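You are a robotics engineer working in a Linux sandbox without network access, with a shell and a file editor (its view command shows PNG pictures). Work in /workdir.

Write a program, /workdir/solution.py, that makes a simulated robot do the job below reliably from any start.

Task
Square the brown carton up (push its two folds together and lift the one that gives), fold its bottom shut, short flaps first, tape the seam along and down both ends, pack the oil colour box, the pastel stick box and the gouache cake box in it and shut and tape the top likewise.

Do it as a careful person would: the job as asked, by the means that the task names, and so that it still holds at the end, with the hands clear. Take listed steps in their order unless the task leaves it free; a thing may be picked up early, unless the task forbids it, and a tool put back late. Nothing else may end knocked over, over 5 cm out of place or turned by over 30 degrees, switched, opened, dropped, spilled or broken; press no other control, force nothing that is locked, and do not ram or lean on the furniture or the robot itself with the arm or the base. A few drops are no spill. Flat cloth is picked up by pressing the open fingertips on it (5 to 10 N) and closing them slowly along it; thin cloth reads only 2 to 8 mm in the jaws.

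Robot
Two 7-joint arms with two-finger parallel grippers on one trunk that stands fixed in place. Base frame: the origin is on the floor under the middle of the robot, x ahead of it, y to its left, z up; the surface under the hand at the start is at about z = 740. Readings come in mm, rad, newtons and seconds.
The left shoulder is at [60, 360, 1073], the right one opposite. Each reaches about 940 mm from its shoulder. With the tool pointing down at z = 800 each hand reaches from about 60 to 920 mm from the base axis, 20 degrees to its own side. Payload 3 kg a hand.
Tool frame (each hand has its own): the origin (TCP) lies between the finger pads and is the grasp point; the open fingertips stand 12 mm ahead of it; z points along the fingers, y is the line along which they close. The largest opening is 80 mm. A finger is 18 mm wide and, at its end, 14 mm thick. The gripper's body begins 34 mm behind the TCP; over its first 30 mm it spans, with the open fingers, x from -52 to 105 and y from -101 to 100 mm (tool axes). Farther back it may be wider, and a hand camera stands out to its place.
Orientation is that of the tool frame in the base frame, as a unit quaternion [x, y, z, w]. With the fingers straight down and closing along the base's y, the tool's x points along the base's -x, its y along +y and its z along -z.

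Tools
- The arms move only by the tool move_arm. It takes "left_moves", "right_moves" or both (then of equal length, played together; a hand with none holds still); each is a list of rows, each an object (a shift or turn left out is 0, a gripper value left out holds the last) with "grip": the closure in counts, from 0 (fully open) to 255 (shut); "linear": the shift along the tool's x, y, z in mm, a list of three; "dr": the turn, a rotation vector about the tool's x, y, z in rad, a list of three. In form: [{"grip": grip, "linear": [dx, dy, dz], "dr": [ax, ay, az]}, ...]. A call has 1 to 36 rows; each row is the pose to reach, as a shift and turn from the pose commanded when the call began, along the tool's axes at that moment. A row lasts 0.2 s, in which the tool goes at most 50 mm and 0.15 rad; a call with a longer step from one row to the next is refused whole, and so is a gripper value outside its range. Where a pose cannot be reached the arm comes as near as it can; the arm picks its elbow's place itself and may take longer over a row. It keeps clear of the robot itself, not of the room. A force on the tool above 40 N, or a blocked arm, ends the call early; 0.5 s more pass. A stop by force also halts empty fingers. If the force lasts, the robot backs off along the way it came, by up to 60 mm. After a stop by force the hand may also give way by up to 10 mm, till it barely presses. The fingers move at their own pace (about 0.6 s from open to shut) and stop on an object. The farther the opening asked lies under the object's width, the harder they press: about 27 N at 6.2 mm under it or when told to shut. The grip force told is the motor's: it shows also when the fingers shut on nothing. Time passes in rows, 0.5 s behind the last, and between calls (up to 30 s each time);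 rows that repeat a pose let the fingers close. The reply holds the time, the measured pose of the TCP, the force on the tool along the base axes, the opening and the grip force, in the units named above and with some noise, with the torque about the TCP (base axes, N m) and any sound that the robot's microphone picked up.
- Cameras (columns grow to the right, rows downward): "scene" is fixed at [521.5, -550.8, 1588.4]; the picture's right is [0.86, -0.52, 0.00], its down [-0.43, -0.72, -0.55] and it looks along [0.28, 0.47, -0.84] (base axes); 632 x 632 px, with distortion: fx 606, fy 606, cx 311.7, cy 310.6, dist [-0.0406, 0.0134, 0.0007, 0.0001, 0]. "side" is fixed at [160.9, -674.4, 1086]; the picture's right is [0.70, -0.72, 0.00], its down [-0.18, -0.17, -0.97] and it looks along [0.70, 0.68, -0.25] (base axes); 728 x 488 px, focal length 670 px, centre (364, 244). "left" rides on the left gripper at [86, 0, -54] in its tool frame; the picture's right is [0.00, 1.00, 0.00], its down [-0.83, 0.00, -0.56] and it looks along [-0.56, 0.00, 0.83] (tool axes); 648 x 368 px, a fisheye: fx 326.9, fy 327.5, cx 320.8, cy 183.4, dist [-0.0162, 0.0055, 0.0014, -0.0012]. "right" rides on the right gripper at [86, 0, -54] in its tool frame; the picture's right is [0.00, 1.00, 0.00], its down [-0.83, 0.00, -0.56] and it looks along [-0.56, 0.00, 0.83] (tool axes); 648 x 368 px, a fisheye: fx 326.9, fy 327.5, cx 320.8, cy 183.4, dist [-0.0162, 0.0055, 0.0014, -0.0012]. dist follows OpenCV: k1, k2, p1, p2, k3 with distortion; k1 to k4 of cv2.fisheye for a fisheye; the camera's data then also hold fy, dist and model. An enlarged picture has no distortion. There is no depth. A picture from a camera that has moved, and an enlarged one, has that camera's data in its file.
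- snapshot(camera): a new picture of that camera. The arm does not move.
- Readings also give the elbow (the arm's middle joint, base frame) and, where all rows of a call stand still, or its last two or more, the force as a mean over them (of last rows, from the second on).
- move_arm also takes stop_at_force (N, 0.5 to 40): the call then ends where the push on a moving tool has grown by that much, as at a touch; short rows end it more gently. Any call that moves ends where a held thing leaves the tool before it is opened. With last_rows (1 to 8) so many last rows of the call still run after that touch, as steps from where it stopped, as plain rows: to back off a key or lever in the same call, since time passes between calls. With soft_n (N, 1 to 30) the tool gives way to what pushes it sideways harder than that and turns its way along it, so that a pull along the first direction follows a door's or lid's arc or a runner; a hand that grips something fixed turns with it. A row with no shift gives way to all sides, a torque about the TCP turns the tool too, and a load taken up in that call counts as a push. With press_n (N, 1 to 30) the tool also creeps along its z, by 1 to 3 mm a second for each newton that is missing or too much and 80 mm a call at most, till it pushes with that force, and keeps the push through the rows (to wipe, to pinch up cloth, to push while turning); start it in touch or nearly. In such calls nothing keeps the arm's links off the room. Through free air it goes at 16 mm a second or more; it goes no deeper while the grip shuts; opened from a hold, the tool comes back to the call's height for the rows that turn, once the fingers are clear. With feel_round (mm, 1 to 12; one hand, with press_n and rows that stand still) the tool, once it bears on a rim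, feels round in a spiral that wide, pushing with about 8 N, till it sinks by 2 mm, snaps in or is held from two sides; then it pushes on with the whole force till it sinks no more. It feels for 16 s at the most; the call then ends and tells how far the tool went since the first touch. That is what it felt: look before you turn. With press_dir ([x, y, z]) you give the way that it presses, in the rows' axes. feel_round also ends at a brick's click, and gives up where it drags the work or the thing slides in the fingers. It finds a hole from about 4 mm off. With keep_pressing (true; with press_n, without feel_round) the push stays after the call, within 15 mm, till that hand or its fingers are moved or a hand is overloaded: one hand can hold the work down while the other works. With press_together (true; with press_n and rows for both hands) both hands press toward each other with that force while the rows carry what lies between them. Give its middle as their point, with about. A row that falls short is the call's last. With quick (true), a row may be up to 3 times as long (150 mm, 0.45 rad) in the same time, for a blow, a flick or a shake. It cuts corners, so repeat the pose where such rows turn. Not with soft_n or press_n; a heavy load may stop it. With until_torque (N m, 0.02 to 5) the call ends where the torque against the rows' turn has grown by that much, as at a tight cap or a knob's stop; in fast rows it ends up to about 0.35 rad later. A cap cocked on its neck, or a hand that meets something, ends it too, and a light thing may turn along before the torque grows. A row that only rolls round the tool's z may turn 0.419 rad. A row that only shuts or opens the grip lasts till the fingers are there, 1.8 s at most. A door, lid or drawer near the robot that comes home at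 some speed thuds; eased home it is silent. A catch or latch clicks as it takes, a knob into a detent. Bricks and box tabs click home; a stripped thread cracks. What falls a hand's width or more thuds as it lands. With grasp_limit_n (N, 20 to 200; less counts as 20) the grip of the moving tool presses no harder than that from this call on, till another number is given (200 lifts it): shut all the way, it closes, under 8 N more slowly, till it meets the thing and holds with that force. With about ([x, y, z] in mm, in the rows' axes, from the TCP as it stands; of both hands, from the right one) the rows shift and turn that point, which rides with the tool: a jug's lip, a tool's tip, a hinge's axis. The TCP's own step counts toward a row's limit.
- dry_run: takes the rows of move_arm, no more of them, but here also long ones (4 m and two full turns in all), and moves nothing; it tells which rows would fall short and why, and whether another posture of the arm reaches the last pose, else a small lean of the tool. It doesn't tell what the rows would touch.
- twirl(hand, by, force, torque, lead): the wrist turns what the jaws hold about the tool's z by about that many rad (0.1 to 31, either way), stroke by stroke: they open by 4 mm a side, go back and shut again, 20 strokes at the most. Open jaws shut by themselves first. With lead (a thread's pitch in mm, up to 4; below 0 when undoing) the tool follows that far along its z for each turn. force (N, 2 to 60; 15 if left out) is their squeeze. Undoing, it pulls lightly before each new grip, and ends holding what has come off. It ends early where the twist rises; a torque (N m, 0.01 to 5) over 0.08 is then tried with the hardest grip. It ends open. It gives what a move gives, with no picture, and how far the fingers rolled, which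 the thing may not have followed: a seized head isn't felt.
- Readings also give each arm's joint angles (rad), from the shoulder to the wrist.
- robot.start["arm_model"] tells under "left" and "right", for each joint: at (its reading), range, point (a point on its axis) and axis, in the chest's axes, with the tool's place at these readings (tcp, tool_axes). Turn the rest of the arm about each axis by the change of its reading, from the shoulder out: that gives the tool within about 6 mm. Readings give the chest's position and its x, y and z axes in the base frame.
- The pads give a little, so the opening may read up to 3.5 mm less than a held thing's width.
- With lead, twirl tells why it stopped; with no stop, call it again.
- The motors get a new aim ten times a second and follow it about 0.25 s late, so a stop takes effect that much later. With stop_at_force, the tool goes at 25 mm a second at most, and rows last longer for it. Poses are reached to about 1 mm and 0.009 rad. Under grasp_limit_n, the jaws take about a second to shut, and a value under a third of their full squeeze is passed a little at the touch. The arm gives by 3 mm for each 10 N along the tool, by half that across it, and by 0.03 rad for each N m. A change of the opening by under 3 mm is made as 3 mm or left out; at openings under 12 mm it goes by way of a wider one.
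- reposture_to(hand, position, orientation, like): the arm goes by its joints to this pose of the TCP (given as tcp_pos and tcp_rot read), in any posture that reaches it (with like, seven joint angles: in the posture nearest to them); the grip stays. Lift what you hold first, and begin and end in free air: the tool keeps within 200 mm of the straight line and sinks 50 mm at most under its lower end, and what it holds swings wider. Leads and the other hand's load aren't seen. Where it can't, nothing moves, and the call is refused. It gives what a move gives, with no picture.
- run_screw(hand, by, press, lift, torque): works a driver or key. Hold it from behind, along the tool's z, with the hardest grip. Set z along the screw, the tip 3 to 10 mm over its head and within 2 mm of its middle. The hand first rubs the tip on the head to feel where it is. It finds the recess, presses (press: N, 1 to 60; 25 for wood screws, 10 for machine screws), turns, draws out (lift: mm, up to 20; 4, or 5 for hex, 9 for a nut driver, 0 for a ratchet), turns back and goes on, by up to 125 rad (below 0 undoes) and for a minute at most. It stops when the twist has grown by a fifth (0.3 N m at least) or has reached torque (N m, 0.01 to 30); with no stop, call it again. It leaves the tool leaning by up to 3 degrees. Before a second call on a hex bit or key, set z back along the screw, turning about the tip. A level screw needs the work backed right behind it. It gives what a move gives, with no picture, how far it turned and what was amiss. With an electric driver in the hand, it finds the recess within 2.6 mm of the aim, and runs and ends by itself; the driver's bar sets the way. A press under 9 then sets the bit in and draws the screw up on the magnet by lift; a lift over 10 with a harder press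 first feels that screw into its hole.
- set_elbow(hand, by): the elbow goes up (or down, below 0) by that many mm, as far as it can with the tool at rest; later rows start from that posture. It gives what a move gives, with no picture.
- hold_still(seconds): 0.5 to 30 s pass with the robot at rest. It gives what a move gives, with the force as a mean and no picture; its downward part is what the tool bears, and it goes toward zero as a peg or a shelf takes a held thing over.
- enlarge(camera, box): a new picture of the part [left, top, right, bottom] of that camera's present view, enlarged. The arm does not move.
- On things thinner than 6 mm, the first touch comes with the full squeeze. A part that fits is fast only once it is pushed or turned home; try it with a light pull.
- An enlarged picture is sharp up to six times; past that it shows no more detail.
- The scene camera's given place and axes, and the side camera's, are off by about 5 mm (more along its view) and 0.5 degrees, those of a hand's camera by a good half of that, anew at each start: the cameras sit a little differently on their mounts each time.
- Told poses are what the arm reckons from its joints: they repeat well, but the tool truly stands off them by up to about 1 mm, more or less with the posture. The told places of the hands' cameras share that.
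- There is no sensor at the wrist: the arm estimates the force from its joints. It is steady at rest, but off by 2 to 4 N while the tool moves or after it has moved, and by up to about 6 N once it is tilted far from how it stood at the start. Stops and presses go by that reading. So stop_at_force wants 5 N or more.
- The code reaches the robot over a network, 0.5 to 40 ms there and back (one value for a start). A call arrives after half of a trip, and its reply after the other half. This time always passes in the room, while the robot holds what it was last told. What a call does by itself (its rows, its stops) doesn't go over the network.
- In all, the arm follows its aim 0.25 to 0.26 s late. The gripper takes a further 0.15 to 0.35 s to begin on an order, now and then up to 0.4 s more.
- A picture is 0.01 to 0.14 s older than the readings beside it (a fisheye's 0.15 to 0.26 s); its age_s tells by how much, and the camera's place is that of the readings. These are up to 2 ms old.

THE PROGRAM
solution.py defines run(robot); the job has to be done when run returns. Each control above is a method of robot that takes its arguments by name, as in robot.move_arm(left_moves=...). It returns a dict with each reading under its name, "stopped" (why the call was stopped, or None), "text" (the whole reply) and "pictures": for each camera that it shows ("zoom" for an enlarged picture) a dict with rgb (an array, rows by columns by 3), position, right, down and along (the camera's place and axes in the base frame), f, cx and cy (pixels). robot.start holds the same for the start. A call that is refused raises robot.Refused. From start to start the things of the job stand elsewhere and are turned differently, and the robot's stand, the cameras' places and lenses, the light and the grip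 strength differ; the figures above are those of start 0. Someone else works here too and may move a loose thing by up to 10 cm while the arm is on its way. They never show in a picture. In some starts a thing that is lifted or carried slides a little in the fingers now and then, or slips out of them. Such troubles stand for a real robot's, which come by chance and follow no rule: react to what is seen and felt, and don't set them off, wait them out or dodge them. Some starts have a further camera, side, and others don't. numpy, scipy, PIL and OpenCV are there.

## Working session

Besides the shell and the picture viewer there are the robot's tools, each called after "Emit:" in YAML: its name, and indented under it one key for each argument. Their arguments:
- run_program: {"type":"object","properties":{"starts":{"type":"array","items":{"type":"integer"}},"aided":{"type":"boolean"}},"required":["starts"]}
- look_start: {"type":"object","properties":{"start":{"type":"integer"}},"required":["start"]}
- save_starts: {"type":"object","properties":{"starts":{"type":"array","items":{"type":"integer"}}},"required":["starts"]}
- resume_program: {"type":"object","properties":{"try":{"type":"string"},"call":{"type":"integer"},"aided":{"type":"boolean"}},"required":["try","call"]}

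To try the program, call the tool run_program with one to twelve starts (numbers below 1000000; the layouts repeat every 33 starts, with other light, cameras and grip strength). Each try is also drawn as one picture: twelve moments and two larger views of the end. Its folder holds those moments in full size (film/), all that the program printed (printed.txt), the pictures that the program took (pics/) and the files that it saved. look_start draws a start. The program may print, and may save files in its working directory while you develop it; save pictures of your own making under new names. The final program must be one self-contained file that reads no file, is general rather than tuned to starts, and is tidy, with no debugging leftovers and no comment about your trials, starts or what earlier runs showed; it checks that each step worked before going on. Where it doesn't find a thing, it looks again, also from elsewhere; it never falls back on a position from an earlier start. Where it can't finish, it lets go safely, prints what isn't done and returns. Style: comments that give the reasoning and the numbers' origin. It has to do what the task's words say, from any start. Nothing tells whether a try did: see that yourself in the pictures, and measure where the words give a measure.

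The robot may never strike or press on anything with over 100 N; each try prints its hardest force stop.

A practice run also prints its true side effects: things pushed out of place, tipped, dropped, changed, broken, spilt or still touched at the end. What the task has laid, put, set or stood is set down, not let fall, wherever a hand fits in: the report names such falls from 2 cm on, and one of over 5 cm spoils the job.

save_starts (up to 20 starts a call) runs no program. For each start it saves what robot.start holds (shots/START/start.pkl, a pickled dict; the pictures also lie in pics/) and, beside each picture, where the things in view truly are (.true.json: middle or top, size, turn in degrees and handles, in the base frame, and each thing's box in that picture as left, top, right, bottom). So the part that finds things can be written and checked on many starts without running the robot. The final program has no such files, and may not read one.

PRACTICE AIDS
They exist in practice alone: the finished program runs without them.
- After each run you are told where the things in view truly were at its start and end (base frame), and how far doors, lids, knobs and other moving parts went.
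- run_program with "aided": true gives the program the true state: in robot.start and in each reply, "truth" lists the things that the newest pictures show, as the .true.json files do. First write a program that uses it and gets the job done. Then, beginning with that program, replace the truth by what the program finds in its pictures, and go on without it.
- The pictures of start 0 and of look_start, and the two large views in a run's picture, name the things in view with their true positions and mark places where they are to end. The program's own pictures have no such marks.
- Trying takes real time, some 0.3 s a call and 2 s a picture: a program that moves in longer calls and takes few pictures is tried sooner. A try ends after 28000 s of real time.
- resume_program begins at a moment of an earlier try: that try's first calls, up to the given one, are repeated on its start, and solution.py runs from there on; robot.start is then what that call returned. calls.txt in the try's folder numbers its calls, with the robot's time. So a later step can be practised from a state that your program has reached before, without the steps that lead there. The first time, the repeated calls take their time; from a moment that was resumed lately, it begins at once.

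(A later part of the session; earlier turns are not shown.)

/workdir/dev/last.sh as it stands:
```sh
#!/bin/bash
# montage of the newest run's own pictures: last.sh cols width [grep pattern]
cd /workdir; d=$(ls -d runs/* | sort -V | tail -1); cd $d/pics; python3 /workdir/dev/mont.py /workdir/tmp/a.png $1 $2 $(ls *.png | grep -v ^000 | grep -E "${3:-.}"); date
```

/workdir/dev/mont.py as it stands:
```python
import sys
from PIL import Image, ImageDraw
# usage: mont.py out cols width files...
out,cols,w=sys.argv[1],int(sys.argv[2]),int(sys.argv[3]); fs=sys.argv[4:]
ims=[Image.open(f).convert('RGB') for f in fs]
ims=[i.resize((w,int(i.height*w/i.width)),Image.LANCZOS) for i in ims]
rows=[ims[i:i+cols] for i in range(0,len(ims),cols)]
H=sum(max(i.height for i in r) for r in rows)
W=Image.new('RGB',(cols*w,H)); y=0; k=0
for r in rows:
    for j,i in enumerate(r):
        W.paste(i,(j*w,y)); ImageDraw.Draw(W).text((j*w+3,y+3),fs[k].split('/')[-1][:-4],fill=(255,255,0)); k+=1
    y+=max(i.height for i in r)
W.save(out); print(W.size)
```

```bash
cd /workdir; dev/last.sh 3 560 "zoom|side"; d=$(ls -d runs/* | sort -V | tail -1); head -30 $d/printed.txt | cut -c1-260
```

```text
(1680, 1125)
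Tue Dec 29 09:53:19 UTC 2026
cmd restored
[633.5 -46.  912. ] -7.999999999999992
[[ 0.   1.  -0.1]
 [ 0.3 -0.1 -1. ]
 [-1.   0.  -0.3]]
[217.0] pre | l p[657.1 127.2 943.2] e[-0.4  2.1 -0. ] a0.6 F[0.5 4.  0.5] o79.8 | r p[ 609.6 -216.7  943.2] e[ 0.1  0.4 -0. ] a0.4 F[ 1.8 -0.1  3.8] o80.2
 near L[647.2  59.3 882.3]F[0.7 3.8 0.9] R[ 619.3 -149.6  883.3]F[ 2.2 -0.7  4.4] C[647  30 864] y172.0 t90 phi88 bot r90 l90 b90 f90 top 0 0 1 2 
 squeeze L[647.2  46.8 882.3]F[ 2.   8.7 -0.3] R[ 622.  -137.   883.3]F[-0.4 -5.8  2.8] C[648  30 864] y172.0 t90 phi88 bot r90 l90 b90 f90 top 0 0 1 2 
 lift L[646.5  44.9 944.4]F[ 1.9 11.2 -0.1] R[ 622.  -135.6  945. ]F[ 1.2 -7.2  2.7] C[648  30 929] y172.0 t90 phi88 bot r90 l90 b90 f90 top 0 0 1 1 
 90 L[646.7  45.3 944.9]F[ 2.2 12.   3.1] R[ 622.1 -135.2  943.8]F[-1.  -4.4  1.8] C[630  33 941] y39.0 t90 phi87 bot r90 l90 b90 f90 top 0 0 1 1 
 180 L[647.2  44.6 919.1]F[ 3.4 11.5  1.2] R[ 621.7 -135.4  919.7]F[-1.3 -6.6  2.5] C[642  31 934] y-8.0 t89 phi87 bot r90 l90 b90 f90 top 0 0 1 1 
 low L[647.6  46.6 837. ]F[0.8 3.9 3.7] R[ 622.6 -138.6  835.9]F[ 0.1 -2.8  9.2] C[643  30 790] y-8.0 t90 phi87 bot r90 l90 b90 f90 top 0 0 1 1 stopped in row 6 (right hand): the force on the tool passed its limit  stops so far: 1, the hardest at 47 N
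 down L[647.2  48.  778.2]F[1.3 9.4 2.4] R[ 620.2 -137.4  778.9]F[ 0.9 -6.7  4.4] C[643  31 790] y-8.0 t90 phi87 bot r90 l90 b90 f90 top 0 0 1 1  stops so far: 1, the hardest at 47 N
 off L[650.7  78.  785. ]F[1.2 3.9 0.9] R[ 615.7 -168.1  786.2]F[ 1.7 -0.5  2.6] C[643  31 790] y-8.0 t90 phi87 bot r90 l90 b90 f90 top 0 0 1 1  stops so far: 1, the hardest at 47 N
 over L[641.2   9.1 950.4]F[ 1.5 -0.7 -0.2] R[625.7 -99.1 951.1]F[-1.5  2.4  1.8] C[643  31 790] y-8.0 t90 phi87 bot r90 l90 b90 f90 top 0 0 1 1  stops so far: 1, the hardest at 47 N
 in L[641.3   9.8 905.6]F[0.7 0.2 0.2] R[625.9 -99.1 907. ]F[1.4 3.3 2.6] C[643  31 790] y-8.0 t90 phi87 bot r90 l90 b90 f90 top 0 0 1 1  stops so far: 1, the hardest at 47 N
 out L[648.1  56.5 902.7]F[-0.3 -5.4  3.3] R[ 618.8 -145.8  904.1]F[1.6 6.8 5.1] C[642  32 790] y-8.0 t90 phi87 bot r90 l90 b90 f90 top 0 0 -33 -33  stops so far: 1, the hardest at 47 N
 up L[ 655.3  116.2 1000.8]F[0.1 0.7 1. ] R[ 609.9 -205.9 1001.3]F[1.6 1.  4.2] C[642  32 790] y-8.0 t90 phi87 bot r90 l90 b90 f90 top 0 0 -12 -12  stops so far: 1, the hardest at 47 N
brown carton [642.0, 32.0, 790.0] None
oil colour box [800.0, 385.0, 755.0] None
pastel stick box [867.0, 157.0, 753.0] None
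gouache cake box [817.0, 289.0, 751.0] None
brown carton front top flap [643.0, 40.0, 875.0] [642.0, 32.0, 838.0]
brown carton back top flap [626.0, -129.0, 875.0] [627.0, -121.0, 838.0]
brown carton back wall [627.0, -121.0, 790.0] [737.0, -134.0, 790.0]
brown carton left top flap [524.0, -29.0, 872.0] [524.0, -29.0, 834.0]
brown carton right top flap [745.0, -60.0, 872.0] [745.0, -60.0, 834.0]
brown carton front bottom flap [637.0, -6.0, 742.0] [642.0, 32.0, 742.0]
brown carton left wall [524.0, -29.0, 790.0] [519.0, -104.0, 790.0]
brown carton back bottom flap [633.0, -83.0, 742.0] [627.0, -121.0, 742.0]
```

View /workdir/tmp/a.png

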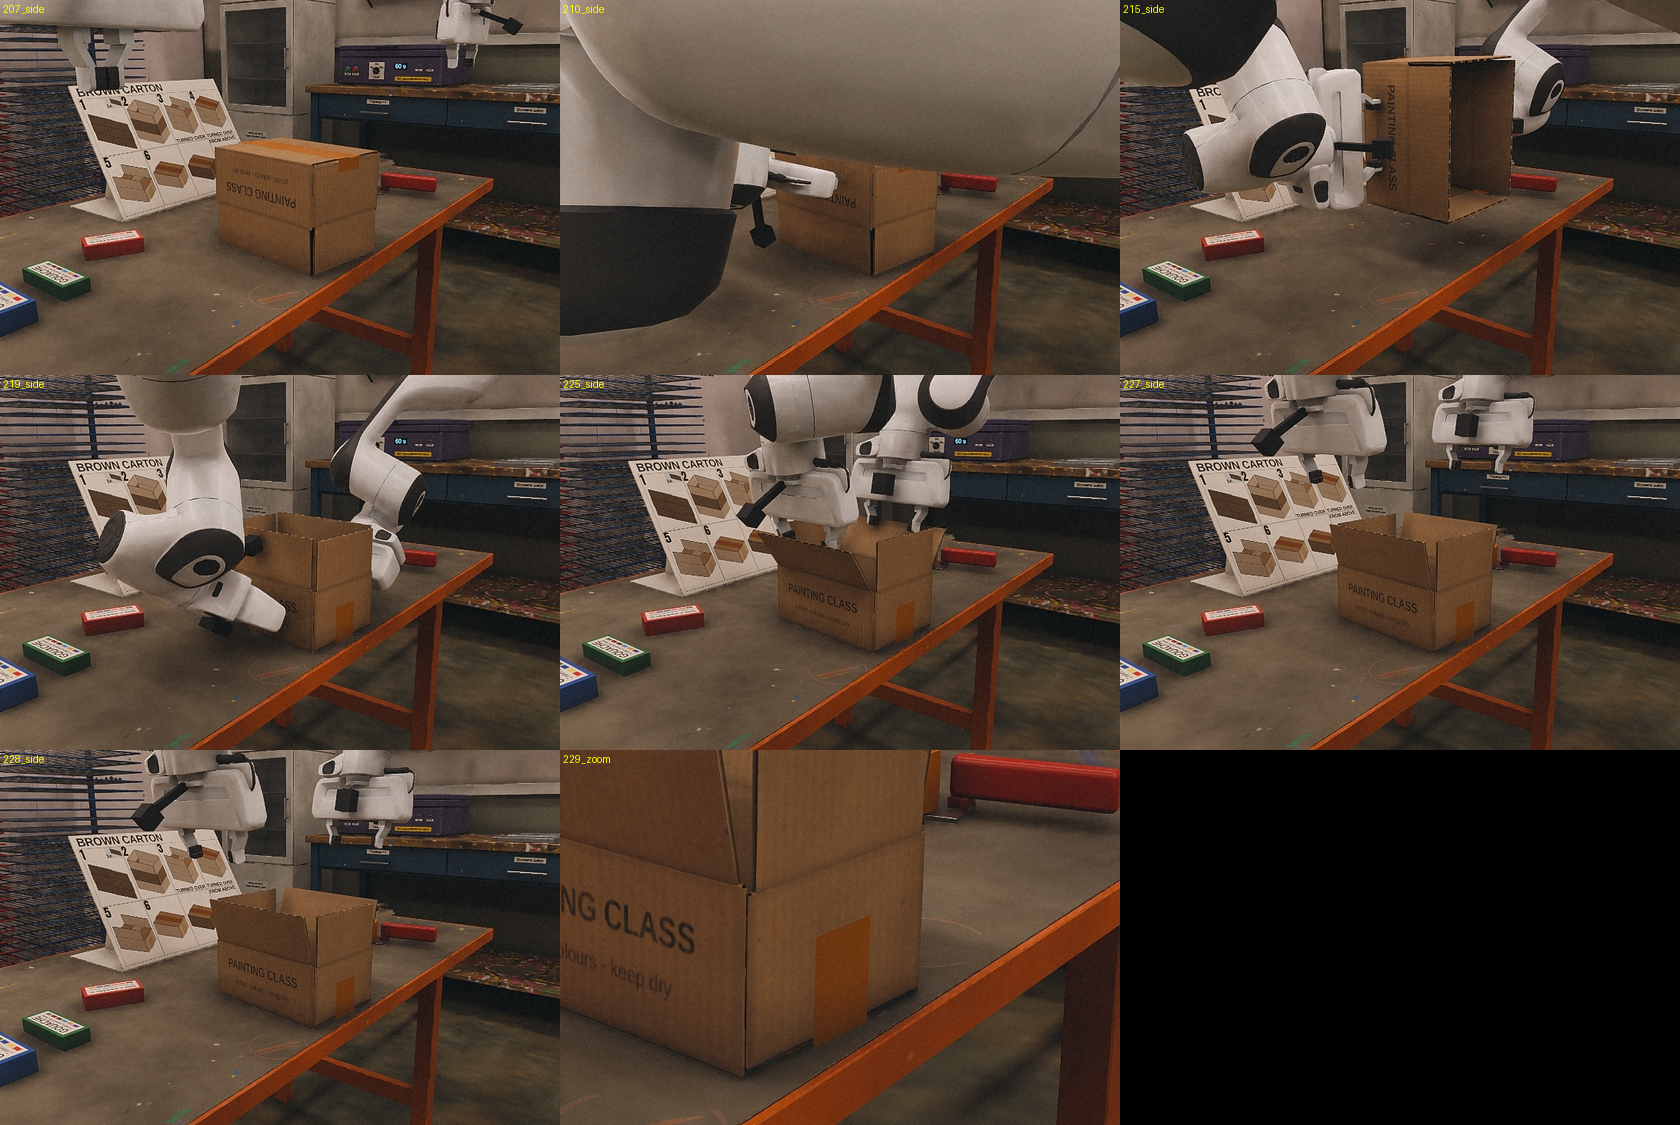

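```bash
cd /workdir; ls; ls dev; ls runs | tail -50; wc -l dev/*.py
```

```text
__pycache__
dev
pics
runs
shots
solution.py
start0
tmp
cam.py
cl.py
e1.py
env.py
fl.py
gn.py
kin.py
last.sh
lib0.py
mk.sh
mont.py
sq.py
summ.py
tail.py
003_start0
004_start0
005_start0
006_start13
007_start13
008_start13
009_start13
010_start23
011_start23
012_start23
013_start23
014_start23
015_start23
016_start23
017_start23
018_start23
019_start23
020_start23
021_start23
022_start23
023_start23
024_start23
025_start23
026_start23
027_start23
028_start23
029_start23
030_start23
031_start23
032_start23
033_start23
034_start23
035_start23
036_start23
037_start23
038_start23
039_start23
   36 dev/cam.py
   55 dev/cl.py
    7 dev/e1.py
    3 dev/env.py
   34 dev/fl.py
   34 dev/gn.py
   33 dev/kin.py
  124 dev/lib0.py
   14 dev/mont.py
   24 dev/sq.py
   11 dev/summ.py
    8 dev/tail.py
  383 total
```

```bash
cd /workdir; cat dev/lib0.py dev/kin.py dev/cam.py
```

```text
import numpy as np, time, cv2, os
from scipy.spatial.transform import Rotation as Rot, Slerp
from PIL import Image
np.set_printoptions(precision=1, suppress=True, linewidth=160)
def A(*a): return np.array(a, float)
def unit(v): v=np.asarray(v,float); return v/np.linalg.norm(v)
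def Rz(d): return Rot.from_euler('z', d, degrees=True).as_matrix()
def Ry(d): return Rot.from_euler('y', d, degrees=True).as_matrix()
def Rx(d): return Rot.from_euler('x', d, degrees=True).as_matrix()
def Rax(ax,d): return Rot.from_rotvec(unit(ax)*np.radians(d)).as_matrix()
DOWN = np.diag([-1.,1.,-1.])
def frame(z, x=None, y=None):
    z=unit(z)
    if x is not None:
        x=unit(np.asarray(x,float)-z*np.dot(x,z)); y=np.cross(z,x)
    else:
        y=unit(np.asarray(y,float)-z*np.dot(y,z)); x=np.cross(y,z)
    return np.column_stack([x,y,z])
class Bot:
    def __init__(s, robot):
        s.r=robot; s.last=robot.start
        s.cmd={h:s.meas(h) for h in ('left','right')}
        s.n=0
        import pickle
        try: L=pickle.load(open('/workdir/tmp/cmd.pkl','rb'))
        except Exception: L=[]
        s.log=L[-3000:]
        for t,m,c in L[::-1]:
            if abs(t-s.last['t'])<3 and all(np.linalg.norm(m[h]-s.cmd[h][0])<1.5 for h in m): s.cmd=dict(c); print('cmd restored'); break
    def keep(s):
        import pickle
        s.log.append((s.last['t'],{h:s.meas(h)[0] for h in s.cmd},dict(s.cmd))); pickle.dump(s.log,open('/workdir/tmp/cmd.pkl','wb'))
    def meas(s,h):
        return np.array(s.last[h+'_tcp_pos'],float), Rot.from_quat(s.last[h+'_tcp_rot']).as_matrix()
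    def force(s,h): return np.array(s.last[h+'_contact_force'],float)
    def path(s,h,way,step,rstep):
        p,R=s.cmd[h]; out=[]
        for q,Q in way:
            q=p if q is None else np.asarray(q,float); Q=R if Q is None else Q
            rv=Rot.from_matrix(Q@R.T).as_rotvec()
            n=max(1,int(np.ceil(max(np.linalg.norm(q-p)/step,np.linalg.norm(rv)/rstep)-1e-6)))
            for i in range(1,n+1):
                out.append((p+(q-p)*i/n, Rot.from_rotvec(rv*i/n).as_matrix()@R))
            p,R=q,Q
        return out
    def rows(s,h,poses,grip=None):
        p0,R0=s.cmd[h]; rows=[]
        for p,R in poses:
            r={'linear':[float(v) for v in R0.T@(p-p0)],'dr':[float(v) for v in Rot.from_matrix(R0.T@R).as_rotvec()]}
            if grip is not None: r['grip']=int(grip)
            rows.append(r)
        return rows
    def go(s,left=None,right=None,step=45,rstep=0.14,lgrip=None,rgrip=None,tag='',**kw):
        W={h:w for h,w in (('left',left),('right',right)) if w is not None}
        if len(W)==2 and len(left)==len(right):
            P={h:[] for h in W}; cur=dict(s.cmd)
            for k in range(len(left)):
                nx={h:(cur[h][0] if W[h][k][0] is None else np.asarray(W[h][k][0],float), cur[h][1] if W[h][k][1] is None else W[h][k][1]) for h in W}
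                rv={h:Rot.from_matrix(nx[h][1]@cur[h][1].T).as_rotvec() for h in W}
                m=max(1,int(np.ceil(max(max(np.linalg.norm(nx[h][0]-cur[h][0])/step,np.linalg.norm(rv[h])/rstep) for h in W)-1e-6)))
                for h in W:
                    P[h]+=[(cur[h][0]+(nx[h][0]-cur[h][0])*i/m,Rot.from_rotvec(rv[h]*i/m).as_matrix()@cur[h][1]) for i in range(1,m+1)]
                cur.update(nx)
        else:
            P={h:s.path(h,w,step,rstep) for h,w in W.items()}
        n=max(len(v) for v in P.values())
        for h in P: P[h]=P[h]+[P[h][-1]]*(n-len(P[h]))
        for i in range(0,n,36):
            a={h+'_moves':s.rows(h,P[h][i:i+36],lgrip if h=='left' else rgrip) for h in P}
            t0=time.time()
            s.last=s.r.move_arm(**a,**kw)
            for h in P: s.cmd[h]=P[h][i:i+36][-1]
            if s.last['stopped'] or 'out of reach' in s.last['text']:
                for h in P: s.cmd[h]=s.meas(h)
                break
        s.keep()
        if tag is not None: s.say(tag,list(P))
        return s.last
    def say(s,tag,hs=('left','right')):
        o=f"[{s.last['t']:.1f}] {tag}"
        for h in hs:
            p,R=s.meas(h)
            o+=f" | {h[0]} p{p} e{p-s.cmd[h][0]} a{np.degrees(np.linalg.norm(Rot.from_matrix(R@s.cmd[h][1].T).as_rotvec())):.1f} F{s.force(h)} o{s.last[h+'_opening']}"
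        if s.last['stopped']: o+=' STOP '+str(s.last['stopped'])[8:75]
        for l in s.last['text'].split('\n'):
            if not l.startswith(('t:','left_','right_','chest','left joints','right joints','stopped in')): o+=' // '+l[:200]
        print(o)
    def grip(s,h,g,tag='grip',**kw):
        s.last=s.r.move_arm(**{h+'_moves':[{'grip':int(g)}]},**kw); s.keep(); s.say(tag,[h])
    def snap(s,cam):
        r=s.r.snapshot(camera=cam); s.last={**s.last,**r}; return r['pictures'][cam]
    def zoom(s,cam,box):
        r=s.r.enlarge(camera=cam,box=[int(b) for b in box]); return r['pictures']['zoom']

    def wait(s,t): s.last=s.r.hold_still(seconds=t); s.keep()
    def q(s,h): return np.array(s.last[h+'_joint angles'])
    def repo(s,h,p,R,like=None,tag='repo'):
        a=dict(hand=h,position=[float(v) for v in p],orientation=[float(v) for v in Rot.from_matrix(R).as_quat()])
        if like is not None: a['like']=[float(v) for v in like]
        s.last=s.r.reposture_to(**a); s.cmd[h]=(np.asarray(p,float),R); s.say(tag,[h])
def tr(b,full=False):
    T={t['name']:t for t in b.last.get('truth',[])} if isinstance(b.last.get('truth',[]),list) else {t['name']:t for t in b.last['truth']['things']}
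    o=''
    for n,t in sorted(T.items()):
        if 'left wall' in n or 'back wall' in n: continue
        if n=='brown carton': o+=f"C{t['centre']} y{t['yaw']} t{t['tilt']} "
        elif n=='red tape gun': o+=f"G{t['centre']} y{t['yaw']} t{t['tilt']} "
        elif 'now' in t: o+=''.join(w[0] for w in n.split()[2:])+f"={t['now']:.0f} "
    print('   T:',o)
    return T
def truth(b):
    t=b.last.get('truth',[]); t=t if isinstance(t,list) else t['things']
    return {x['name']:x for x in t}
def fs(b,tag=''):
    T=truth(b); c=T.get('brown carton',{}); w=T.get('brown carton right wall',{})
    print(f"  {tag} Lp{b.meas('left')[0]} F{b.force('left')} Rp{b.meas('right')[0]} F{b.force('right')} C{c.get('centre')} t{c.get('tilt')} rw{w.get('now')}", b.last['stopped'] or '')
def gs(b,tag):
    T=truth(b); g=T.get('red tape gun',{}); p,R=b.meas('right')
    rel=R.T@(np.array(g['centre'])-p) if g else None
    print(f" {tag} p{p} F{b.force('right')} M{np.round(b.last['right_moment'],2).tolist()} o{b.last['right_opening']} g{b.last['right_grasp_force']} rel{rel} t{g.get('tilt')}", (b.last['stopped'] or '')[:70], [l for l in b.last['text'].split('\n') if not l.startswith(('t:','left','right_','right joints','chest','stopped'))] or '')

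def ft(b,tag=''):
    T=truth(b); c=T.get('brown carton',{}); g=lambda n:T.get('brown carton '+n,{}).get('now',np.nan)
    print(f" {tag} L{b.meas('left')[0]}F{b.force('left')} R{b.meas('right')[0]}F{b.force('right')} C{np.array(c.get('centre',[0]),int)} y{c.get('yaw')} t{c.get('tilt')} phi{g('right wall'):.0f} bot",' '.join(f"{w[0]}{g(w+' bottom flap'):.0f}" for w in ('right','left','back','front')),'top',' '.join(f"{g(w+' top flap'):.0f}" for w in ('right','left','back','front')),(b.last['stopped'] or '')[:70],*[l[:150] for l in b.last['text'].split('\n') if not l.startswith(('t:','left_','left j','right_','right j','chest','stopped'))])
class Kin:
    def __init__(s, start, h):
        m=start['arm_model'][h]
        C=np.array(start['chest axes'],float).T; c=np.array(start['chest position'],float)
        s.at=np.array(m['at']); s.lo,s.hi=np.array(m['range']).T
        s.pt=np.array(m['point'])@C.T+c; s.ax=np.array([unit(a) for a in m['axis']])@C.T
        s.p0=C@np.array(m['tcp'])+c
        s.R0=Rot.from_matrix(C@np.array(m['tool_axes']).T).as_matrix()
    def fk(s,q):
        Rs=Rot.from_rotvec(s.ax*(np.asarray(q)-s.at)[:,None]).as_matrix()
        R=np.eye(3); t=np.zeros(3); P=np.zeros((7,3)); W=np.zeros((7,3))
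        for i in range(7):
            P[i]=R@s.pt[i]+t; W[i]=R@s.ax[i]
            R=R@Rs[i]; t=P[i]-R@s.pt[i]
        return R@s.p0+t, R@s.R0, P, W
    def ik(s,p,R,q0,it=60,margin=0.03):
        q=np.array(q0,float)
        for k in range(it):
            pp,RR,P,W=s.fk(q)
            e=np.r_[(p-pp)/300, Rot.from_matrix(R@RR.T).as_rotvec()]
            if np.linalg.norm(e)<1e-3: return q,0.
            J=np.vstack([np.cross(W,pp-P).T/300,W.T])
            n=np.linalg.norm(e)
            if n>0.4: e=e*0.4/n
            free=np.ones(7)
            for _ in range(3):
                Jf=J*free
                dq=Jf.T@np.linalg.solve(Jf@Jf.T+1e-3*np.eye(6),e)
                bad=((q+dq>s.hi-margin)&(dq>0))|((q+dq<s.lo+margin)&(dq<0))
                if not bad.any(): break
                free[bad]=0
            q=np.clip(q+dq,s.lo+margin,s.hi-margin)
        return q,n*300
def project(c,P):
    P=np.asarray(P,float); d=P-np.asarray(c['position'])
    x=d@np.asarray(c['right']); y=d@np.asarray(c['down']); z=d@np.asarray(c['along'])
    fy=c.get('fy',c['f']); k=c.get('dist')
    if c.get('model')=='fisheye':
        r=np.hypot(x,y)+1e-9; th=np.arctan2(r,z); t2=th*th
        g=th*(1+t2*(k[0]+t2*(k[1]+t2*(k[2]+t2*k[3]))))/r
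        u,v=x*g,y*g
    else:
        z=np.maximum(z,1e-3); u,v=x/z,y/z
        if k is not None:
            r2=np.minimum(u*u+v*v,2); g=1+r2*(k[0]+r2*(k[1]+r2*k[4]))
            u,v=u*g+2*k[2]*u*v+k[3]*(r2+2*u*u), v*g+k[2]*(r2+2*v*v)+2*k[3]*u*v
    return np.stack([c['f']*u+c['cx'],fy*v+c['cy']],-1)
def ortho(c,o,ex,ey,w,h,res=1.):
    # picture of the plane through o: columns along ex, rows along ey, centred on o
    j,i=np.meshgrid((np.arange(int(w/res))+.5)*res-w/2,(np.arange(int(h/res))+.5)*res-h/2)
    uv=project(c,np.asarray(o,float)+j[...,None]*np.asarray(ex,float)+i[...,None]*np.asarray(ey,float)).astype(np.float32)
    return cv2.remap(c['rgb'],uv[...,0],uv[...,1],cv2.INTER_LINEAR)
def loadpic(f):
    import json
    c=json.load(open(f+'.json')); c['rgb']=np.array(Image.open(f+'.png').convert('RGB')); return c
def grid(im,w,h,res,stepmm=10,off=(0,0)):
    im=im.copy()
    for x in np.arange(np.ceil((off[0]-w/2)/stepmm)*stepmm,off[0]+w/2,stepmm):
        X=int(round((x-off[0]+w/2)/res-.5)); cv2.line(im,(X,0),(X,im.shape[0]),(0,255,255) if x%50==0 else (90,140,140),1)
        if x%50==0 or stepmm<10 and x%10==0: cv2.putText(im,str(int(x)),(X+2,12),0,0.4,(255,255,0))
    for y in np.arange(np.ceil((off[1]-h/2)/stepmm)*stepmm,off[1]+h/2,stepmm):
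        Y=int(round((y-off[1]+h/2)/res-.5)); cv2.line(im,(0,Y),(im.shape[1],Y),(0,255,255) if y%50==0 else (90,140,140),1)
        if y%50==0 or stepmm<10 and y%10==0: cv2.putText(im,str(int(y)),(2,Y-2),0,0.4,(255,255,0))
    return im
def campose(pos, along, right):
    a=unit(along); r=unit(np.asarray(right,float)-a*np.dot(right,a)); d=np.cross(a,r)
    Ct=np.column_stack([[0,1,0],unit([-0.827,0,-0.562]),unit([-0.562,0,0.827])])
    R=np.column_stack([r,d,a])@Ct.T
    return np.asarray(pos,float)-R@A(86,0,-54), R
```

```bash
cd /workdir; cat dev/sq.py dev/cl.py dev/gn.py dev/fl.py dev/e1.py
```

```text
def updown(yaw): return Rz(yaw)@DOWN
def wrap(a,c=0,per=360): return (a-c+per/2)%per-per/2+c
def cs(d): return np.cos(np.radians(d)),np.sin(np.radians(d))
def look(b,cam,P,half=60):
    c=b.snap(cam); u=project(c,P); b.zoom(cam,[u[0]-half,u[1]-half,u[0]+half,u[1]+half])
def square(b,xc,y0):
    yc=y0-110; yr=y0-260; Z=743.6
    RL=updown(-90); RR=updown(90)
    yl=y0+110+3; yR=yr-3
    def lp(phi,tau,ahead,inter):
        c,sn=cs(phi); R=Rx(-tau)@RL
        corner=A(xc,yc+220*c,Z+220*sn)+3.6*R[:,0]
        return corner-R[:,2]*ahead+R[:,0]*(9-inter),R
    def rf(i,z=753): return A(xc,yR-9.5+i,z),RR
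    b.go(left=[lp(0,0,9.4,13)],right=[rf(13)],step=5,tag='squeeze')
    b.go(left=[lp(*a) for a in ((4,0,9,13),(8,0,9,12),(16,0,9,6),(28,0,9,4),(36,0,9,4))],right=[rf(i) for i in (13,12,6,4,4)],step=10,tag=None); fs(b,'cracked')
    b.go(left=[lp(*a) for a in ((28,0,9,3),(16,0,9,2),(8,0,9,0),(3,0,9,-12))],right=[rf(i) for i in (3,2,0,-10)],step=12,tag=None); fs(b,'rest')
    b.go(left=[lp(1,0,9,-40)],right=[rf(-10,800),rf(16,800),rf(16,775)],tag=None)
    b.go(right=[rf(16,760)],step=6,tag=None); fs(b,'pressed')
    look(b,'side',A(xc,yl,760),100)
    R=Rx(-20)@RL
    b.go(left=[(A(xc,yl+30,756),R),(A(xc,yl+4,756),R)],step=10,tag=None); fs(b,'under')
    b.go(right=[rf(16,790),rf(-10,790),rf(-10),rf(0)],step=15,tag=None); fs(b,'block')
    look(b,'side',A(xc,yl,760),100)
def cpose(b):
    T=truth(b); f=A(*T['brown carton']['centre']); k=A(*T['brown carton back wall']['centre'])
    c=(f+k)/2; es=unit((f-k)*A(1,1,0)); es*=np.sign(es[1])
    if 'brown carton right wall' in T and 'brown carton left wall' in T:
        r=A(*T['brown carton right wall']['centre']); l=A(*T['brown carton left wall']['centre']); ex=unit((l-r)*A(1,1,0))
    else: ex=Rz(T['brown carton']['yaw'])[:,0]
    ex=ex*np.sign(ex[0])
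    return c,ex,es
def peek(b):
    b.snap('side'); b.snap('scene'); b.snap('side')
def short(b,h,zh):
    sg=1 if h=='left' else -1
    def geo():
        c,ex,es=cpose(b); hp=c-sg*ex*112+es*sg*33; hp[2]=zh
        return hp,sg*np.cross(es,(0,0,1)),updown(-90*sg+np.degrees(np.arctan2(ex[1],ex[0]))),ex
    hp,n,R,ex=geo()
    def P(th,i=None,r=75,back=4):
        c,s=cs(th); i=np.interp(th,[20,45],[3,0]) if i is None else i
        return hp+n*(r*s-1.8*c-back)+A(0,0,r*c+1.8*s+12.5-i),R
    g={h[0]+'grip':255}
    b.go(**{h:[P(0,-40),P(0,-5)]},**g,tag=None)
    b.go(**{h:[P(0)]+[P(t) for t in (7,14,22,30,45,60,75,90)]},step=8,tag=None); ft(b,'90')
    b.go(**{h:[P(t,-3) for t in (75,60,45)]+[P(45,-20)]},step=20,tag=None); ft(b,'up')
    hp,n,R,ex=geo(); q=hp+sg*ex*(21+14)
    b.go(**{h:[(q+A(0,0,85),R),(q+A(0,0,50),R)]},tag=None)
    b.go(**{h:[(q+A(0,0,-3),R)]},step=10,tag=None); ft(b,'deep')
    b.go(**{h:[(q+A(0,0,130),R)]},tag=None); ft(b,'up')
def close(b,zl):
    b.go(right=[(A(700,-150,zl+130),updown(90))],left=[(A(560,200,zl+150),updown(-90))],tag=None)
    short(b,'right',zl-4)
    b.go(right=[(A(680,-300,zl+130),updown(90))],tag=None); b.snap('side')
    short(b,'left',zl-4); b.snap('side')
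    c,ex,ey=cpose(b); c[2]=zl; yaw=np.degrees(np.arctan2(ex[1],ex[0])); Y=Rz(yaw)
    def W(x,y,z): return c+Y@A(x,y,z)
    RL=Y@updown(-90)
    b.go(left=[(W(0,33,120),RL),(W(0,33,65),RL)],lgrip=0,tag=None)
    b.go(left=[(W(0,33,9),RL)],step=12,tag=None); ft(b,'hold')
    c,ex,ey=cpose(b); c[2]=zl; yaw=np.degrees(np.arctan2(ex[1],ex[0])); Y=Rz(yaw)
    RR=Y@Rx(45)@updown(90)
    def B(th,gap=0,r=55):
        co,s=cs(th); n=A(0,-co,s); u=A(0,s,co); e=np.interp(th,[35,55],[9,-9])
        return W(*(A(45,-77,0)+u*r+n*(1.8+gap)))-RR[:,2]*12+RR[:,0]*e,RR
    b.go(right=[B(0,70),B(0,12)],tag=None); ft(b,'pre')
    b.go(right=[B(t) for t in (0,15,30,45)],step=10,tag=None); ft(b,'45')
    b.go(right=[B(t) for t in (60,75,85)]+[B(90,-2)],step=10,tag=None); ft(b,'90'); b.snap('side')
    RL=Y@DOWN
    def L(th,gap=0,r=55):
        co,s=cs(th); n=A(0,co,s); u=A(0,-s,co)
        return W(*(A(-80,77,0)+u*r+n*(1.8+gap)+A(0,-20,12.5))),RL
    b.go(left=[(W(0,33,110),None),(W(-80,75,125),RL)],lgrip=127,tag=None); ft(b,'left up')
    b.go(left=[L(0,15)],tag=None)
    b.go(left=[L(t) for t in (0,15,30,45)],step=10,tag=None); ft(b,'45')
    b.go(left=[L(t) for t in (60,75,85)]+[L(90,-3)],step=10,tag=None); ft(b,'90'); b.snap('side')
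    p,R=b.cmd['right']
    b.go(right=[(p-R[:,2]*120,R)],tag=None); ft(b,'right off'); b.snap('side')
RO=A(140.5,-51,0)-A(-54,-17.5,0)
def getgun(b,g0=A(704,-466,769),yaw=10):
    G=Rz(yaw); p=g0+G@A(-55,-17,0); R=G@DOWN
    b.go(right=[(A(660,-330,1020),Rz(45)@DOWN),(p+A(0,0,150),R),(p+A(0,0,60),R)],rgrip=0,tag=None)
    b.go(right=[(p,R)],step=15,tag=None)
    b.grip('right',255,grasp_limit_n=200)
    b.go(right=[(p+A(0,0,100),R)],step=25,tag=None); gs(b,'lift')
def gt(b,tag):
    ft(b,tag); T=truth(b)
    for n,t in T.items():
        if 'carton' not in n and 'box' not in n and 'gun' not in n or 'tape' in n and 'gun' not in n: print('     ',t)
def carton(b,zl=912):
    c,ex,ey=cpose(b); c[2]=zl; yaw=np.degrees(np.arctan2(ex[1],ex[0])); Y=Rz(yaw); print(c,yaw)
    W=lambda x,y,z: c+Y@A(x,y,z)
    def at(x,z,th,y=-3):
        G=Y@Ry(th)@Rx(90); return W(x,y,z)-G@RO, G@DOWN
    return W,Y,at

def give(th,F):
    a=np.radians(th+9.8); t=A(np.sin(a),np.cos(a))
    return 0.3*F+1.16*t*(t@F)
def rolled(at,x,z,th,n,N=6,drag=3):
    # n: direction of the surface normal (deg; 0 = +x, 90 = up)
    c,s=cs(n); F=N*A(c,s)+drag*A(s,-c); p=A(x,z)+12*A(c,s)-give(th,F)
    return at(p[0],p[1],th)
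def gp(b,W,Y):
    g=truth(b).get('red tape gun'); p,R=b.meas('right')
    print('     roller by hand',Y.T@(p+R@DOWN@RO-W(0,0,0)),'rel',R.T@(A(*g['centre'])-p) if g else None,'open',b.last['right_opening'])
def putgun(b,g0=A(704,-466,769),yaw=10):
    G=Rz(yaw); p=g0+G@A(-55,-17,3); R=G@DOWN
    b.go(right=[(A(520,-330,1020),Rx(45)@DOWN),(p+A(0,0,120),R),(p+A(0,0,25),R)],tag=None)
    b.go(right=[(p-A(0,0,1),R)],step=8,tag=None); gs(b,'down')
    b.grip('right',0)
    b.go(right=[(p+A(0,0,150),R)],tag=None)
def flip(b,to=None):
    W,Y,at=carton(b); c=W(0,0,0); c[2]=880
    def P(h,roll,tilt,gap,c,Y=Y):
        sg=1 if h=='left' else -1
        R=Y@Ry(roll)@frame((0,-sg,0),x=(0,0,-1))@Ry(tilt)
        d=12.5*cs(tilt)[0]+9*abs(cs(tilt)[1])
        return c+Y@A(0,sg*(78.4+gap+d-12.5*cs(tilt)[0]),0)-12.5*R[:,2],R
    def both(L,tag,**k):
        b.go(left=[P('left',*l) for l in L],right=[P('right',*l) for l in L],tag=None,**k); ft(b,tag)
    U=A(0,0,1)
    print(P('left',0,15,0,c)[1])
    b.go(left=[(c+A(-40,250,150),updown(-90)),P('left',0,15,80,c+60*U)],right=[(c+A(-40,-250,150),updown(90)),P('right',0,15,80,c+60*U)],lgrip=0,rgrip=0,tag='pre')
    both([(0,15,30,c),(0,15,12,c)],'near'); b.snap('side')
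    both([(0,15,-3.5,c)],'squeeze',step=4)
    both([(0,0,-3.5,c+65*U)],'lift',step=20)
    both([(90,0,-3.5,c+65*U)],'90'); b.snap('side')
    d=c.copy() if to is None else A(*to,880)
    both([(180,0,-3.5,d+40*U)],'180')
    d[2]=1653.8-880
    both([(180,-35,-3.5,d+40*U),(180,-35,-3.5,d+8*U)],'low',step=25)
    both([(180,-35,-3.5,d-1*U)],'down',step=4); b.snap('side')
    both([(180,-35,30,d+5*U)],'off',step=15)
    return d,Y
def splay(b,d,Y):
    W=lambda x,y,z: A(d[0],d[1],838)+Y@A(x,y,z)
    def S(h,y,z):
        sg=1 if h=='left' else -1
        R=Y@Rx(-sg*10)@updown(-90*sg); return W(0,sg*y,z)-12.5*R[:,2]-9*R[:,0],R
    def both(L,tag,**k):
        b.go(left=[S('left',*l) for l in L],right=[S('right',*l) for l in L],tag=None,**k); ft(b,tag)
    both([(170,60),(130,110),(62,100)],'over')
    both([(62,55)],'in',step=20)
    both([(75,55),(75+36,50)],'out',step=8); b.snap('side')
    both([(70,55),(70,110),(170,150)],'up'); b.snap('side')
def run(robot):
    b=Bot(robot); b.snap('scene'); b.snap('side')
    d,Y=flip(b)
    splay(b,d,Y)
    T=truth(b)
    for n,t in T.items(): print(n,t.get('centre'),t.get('pivot'))
    look(b,'side',A(530,-40,790),80)
```

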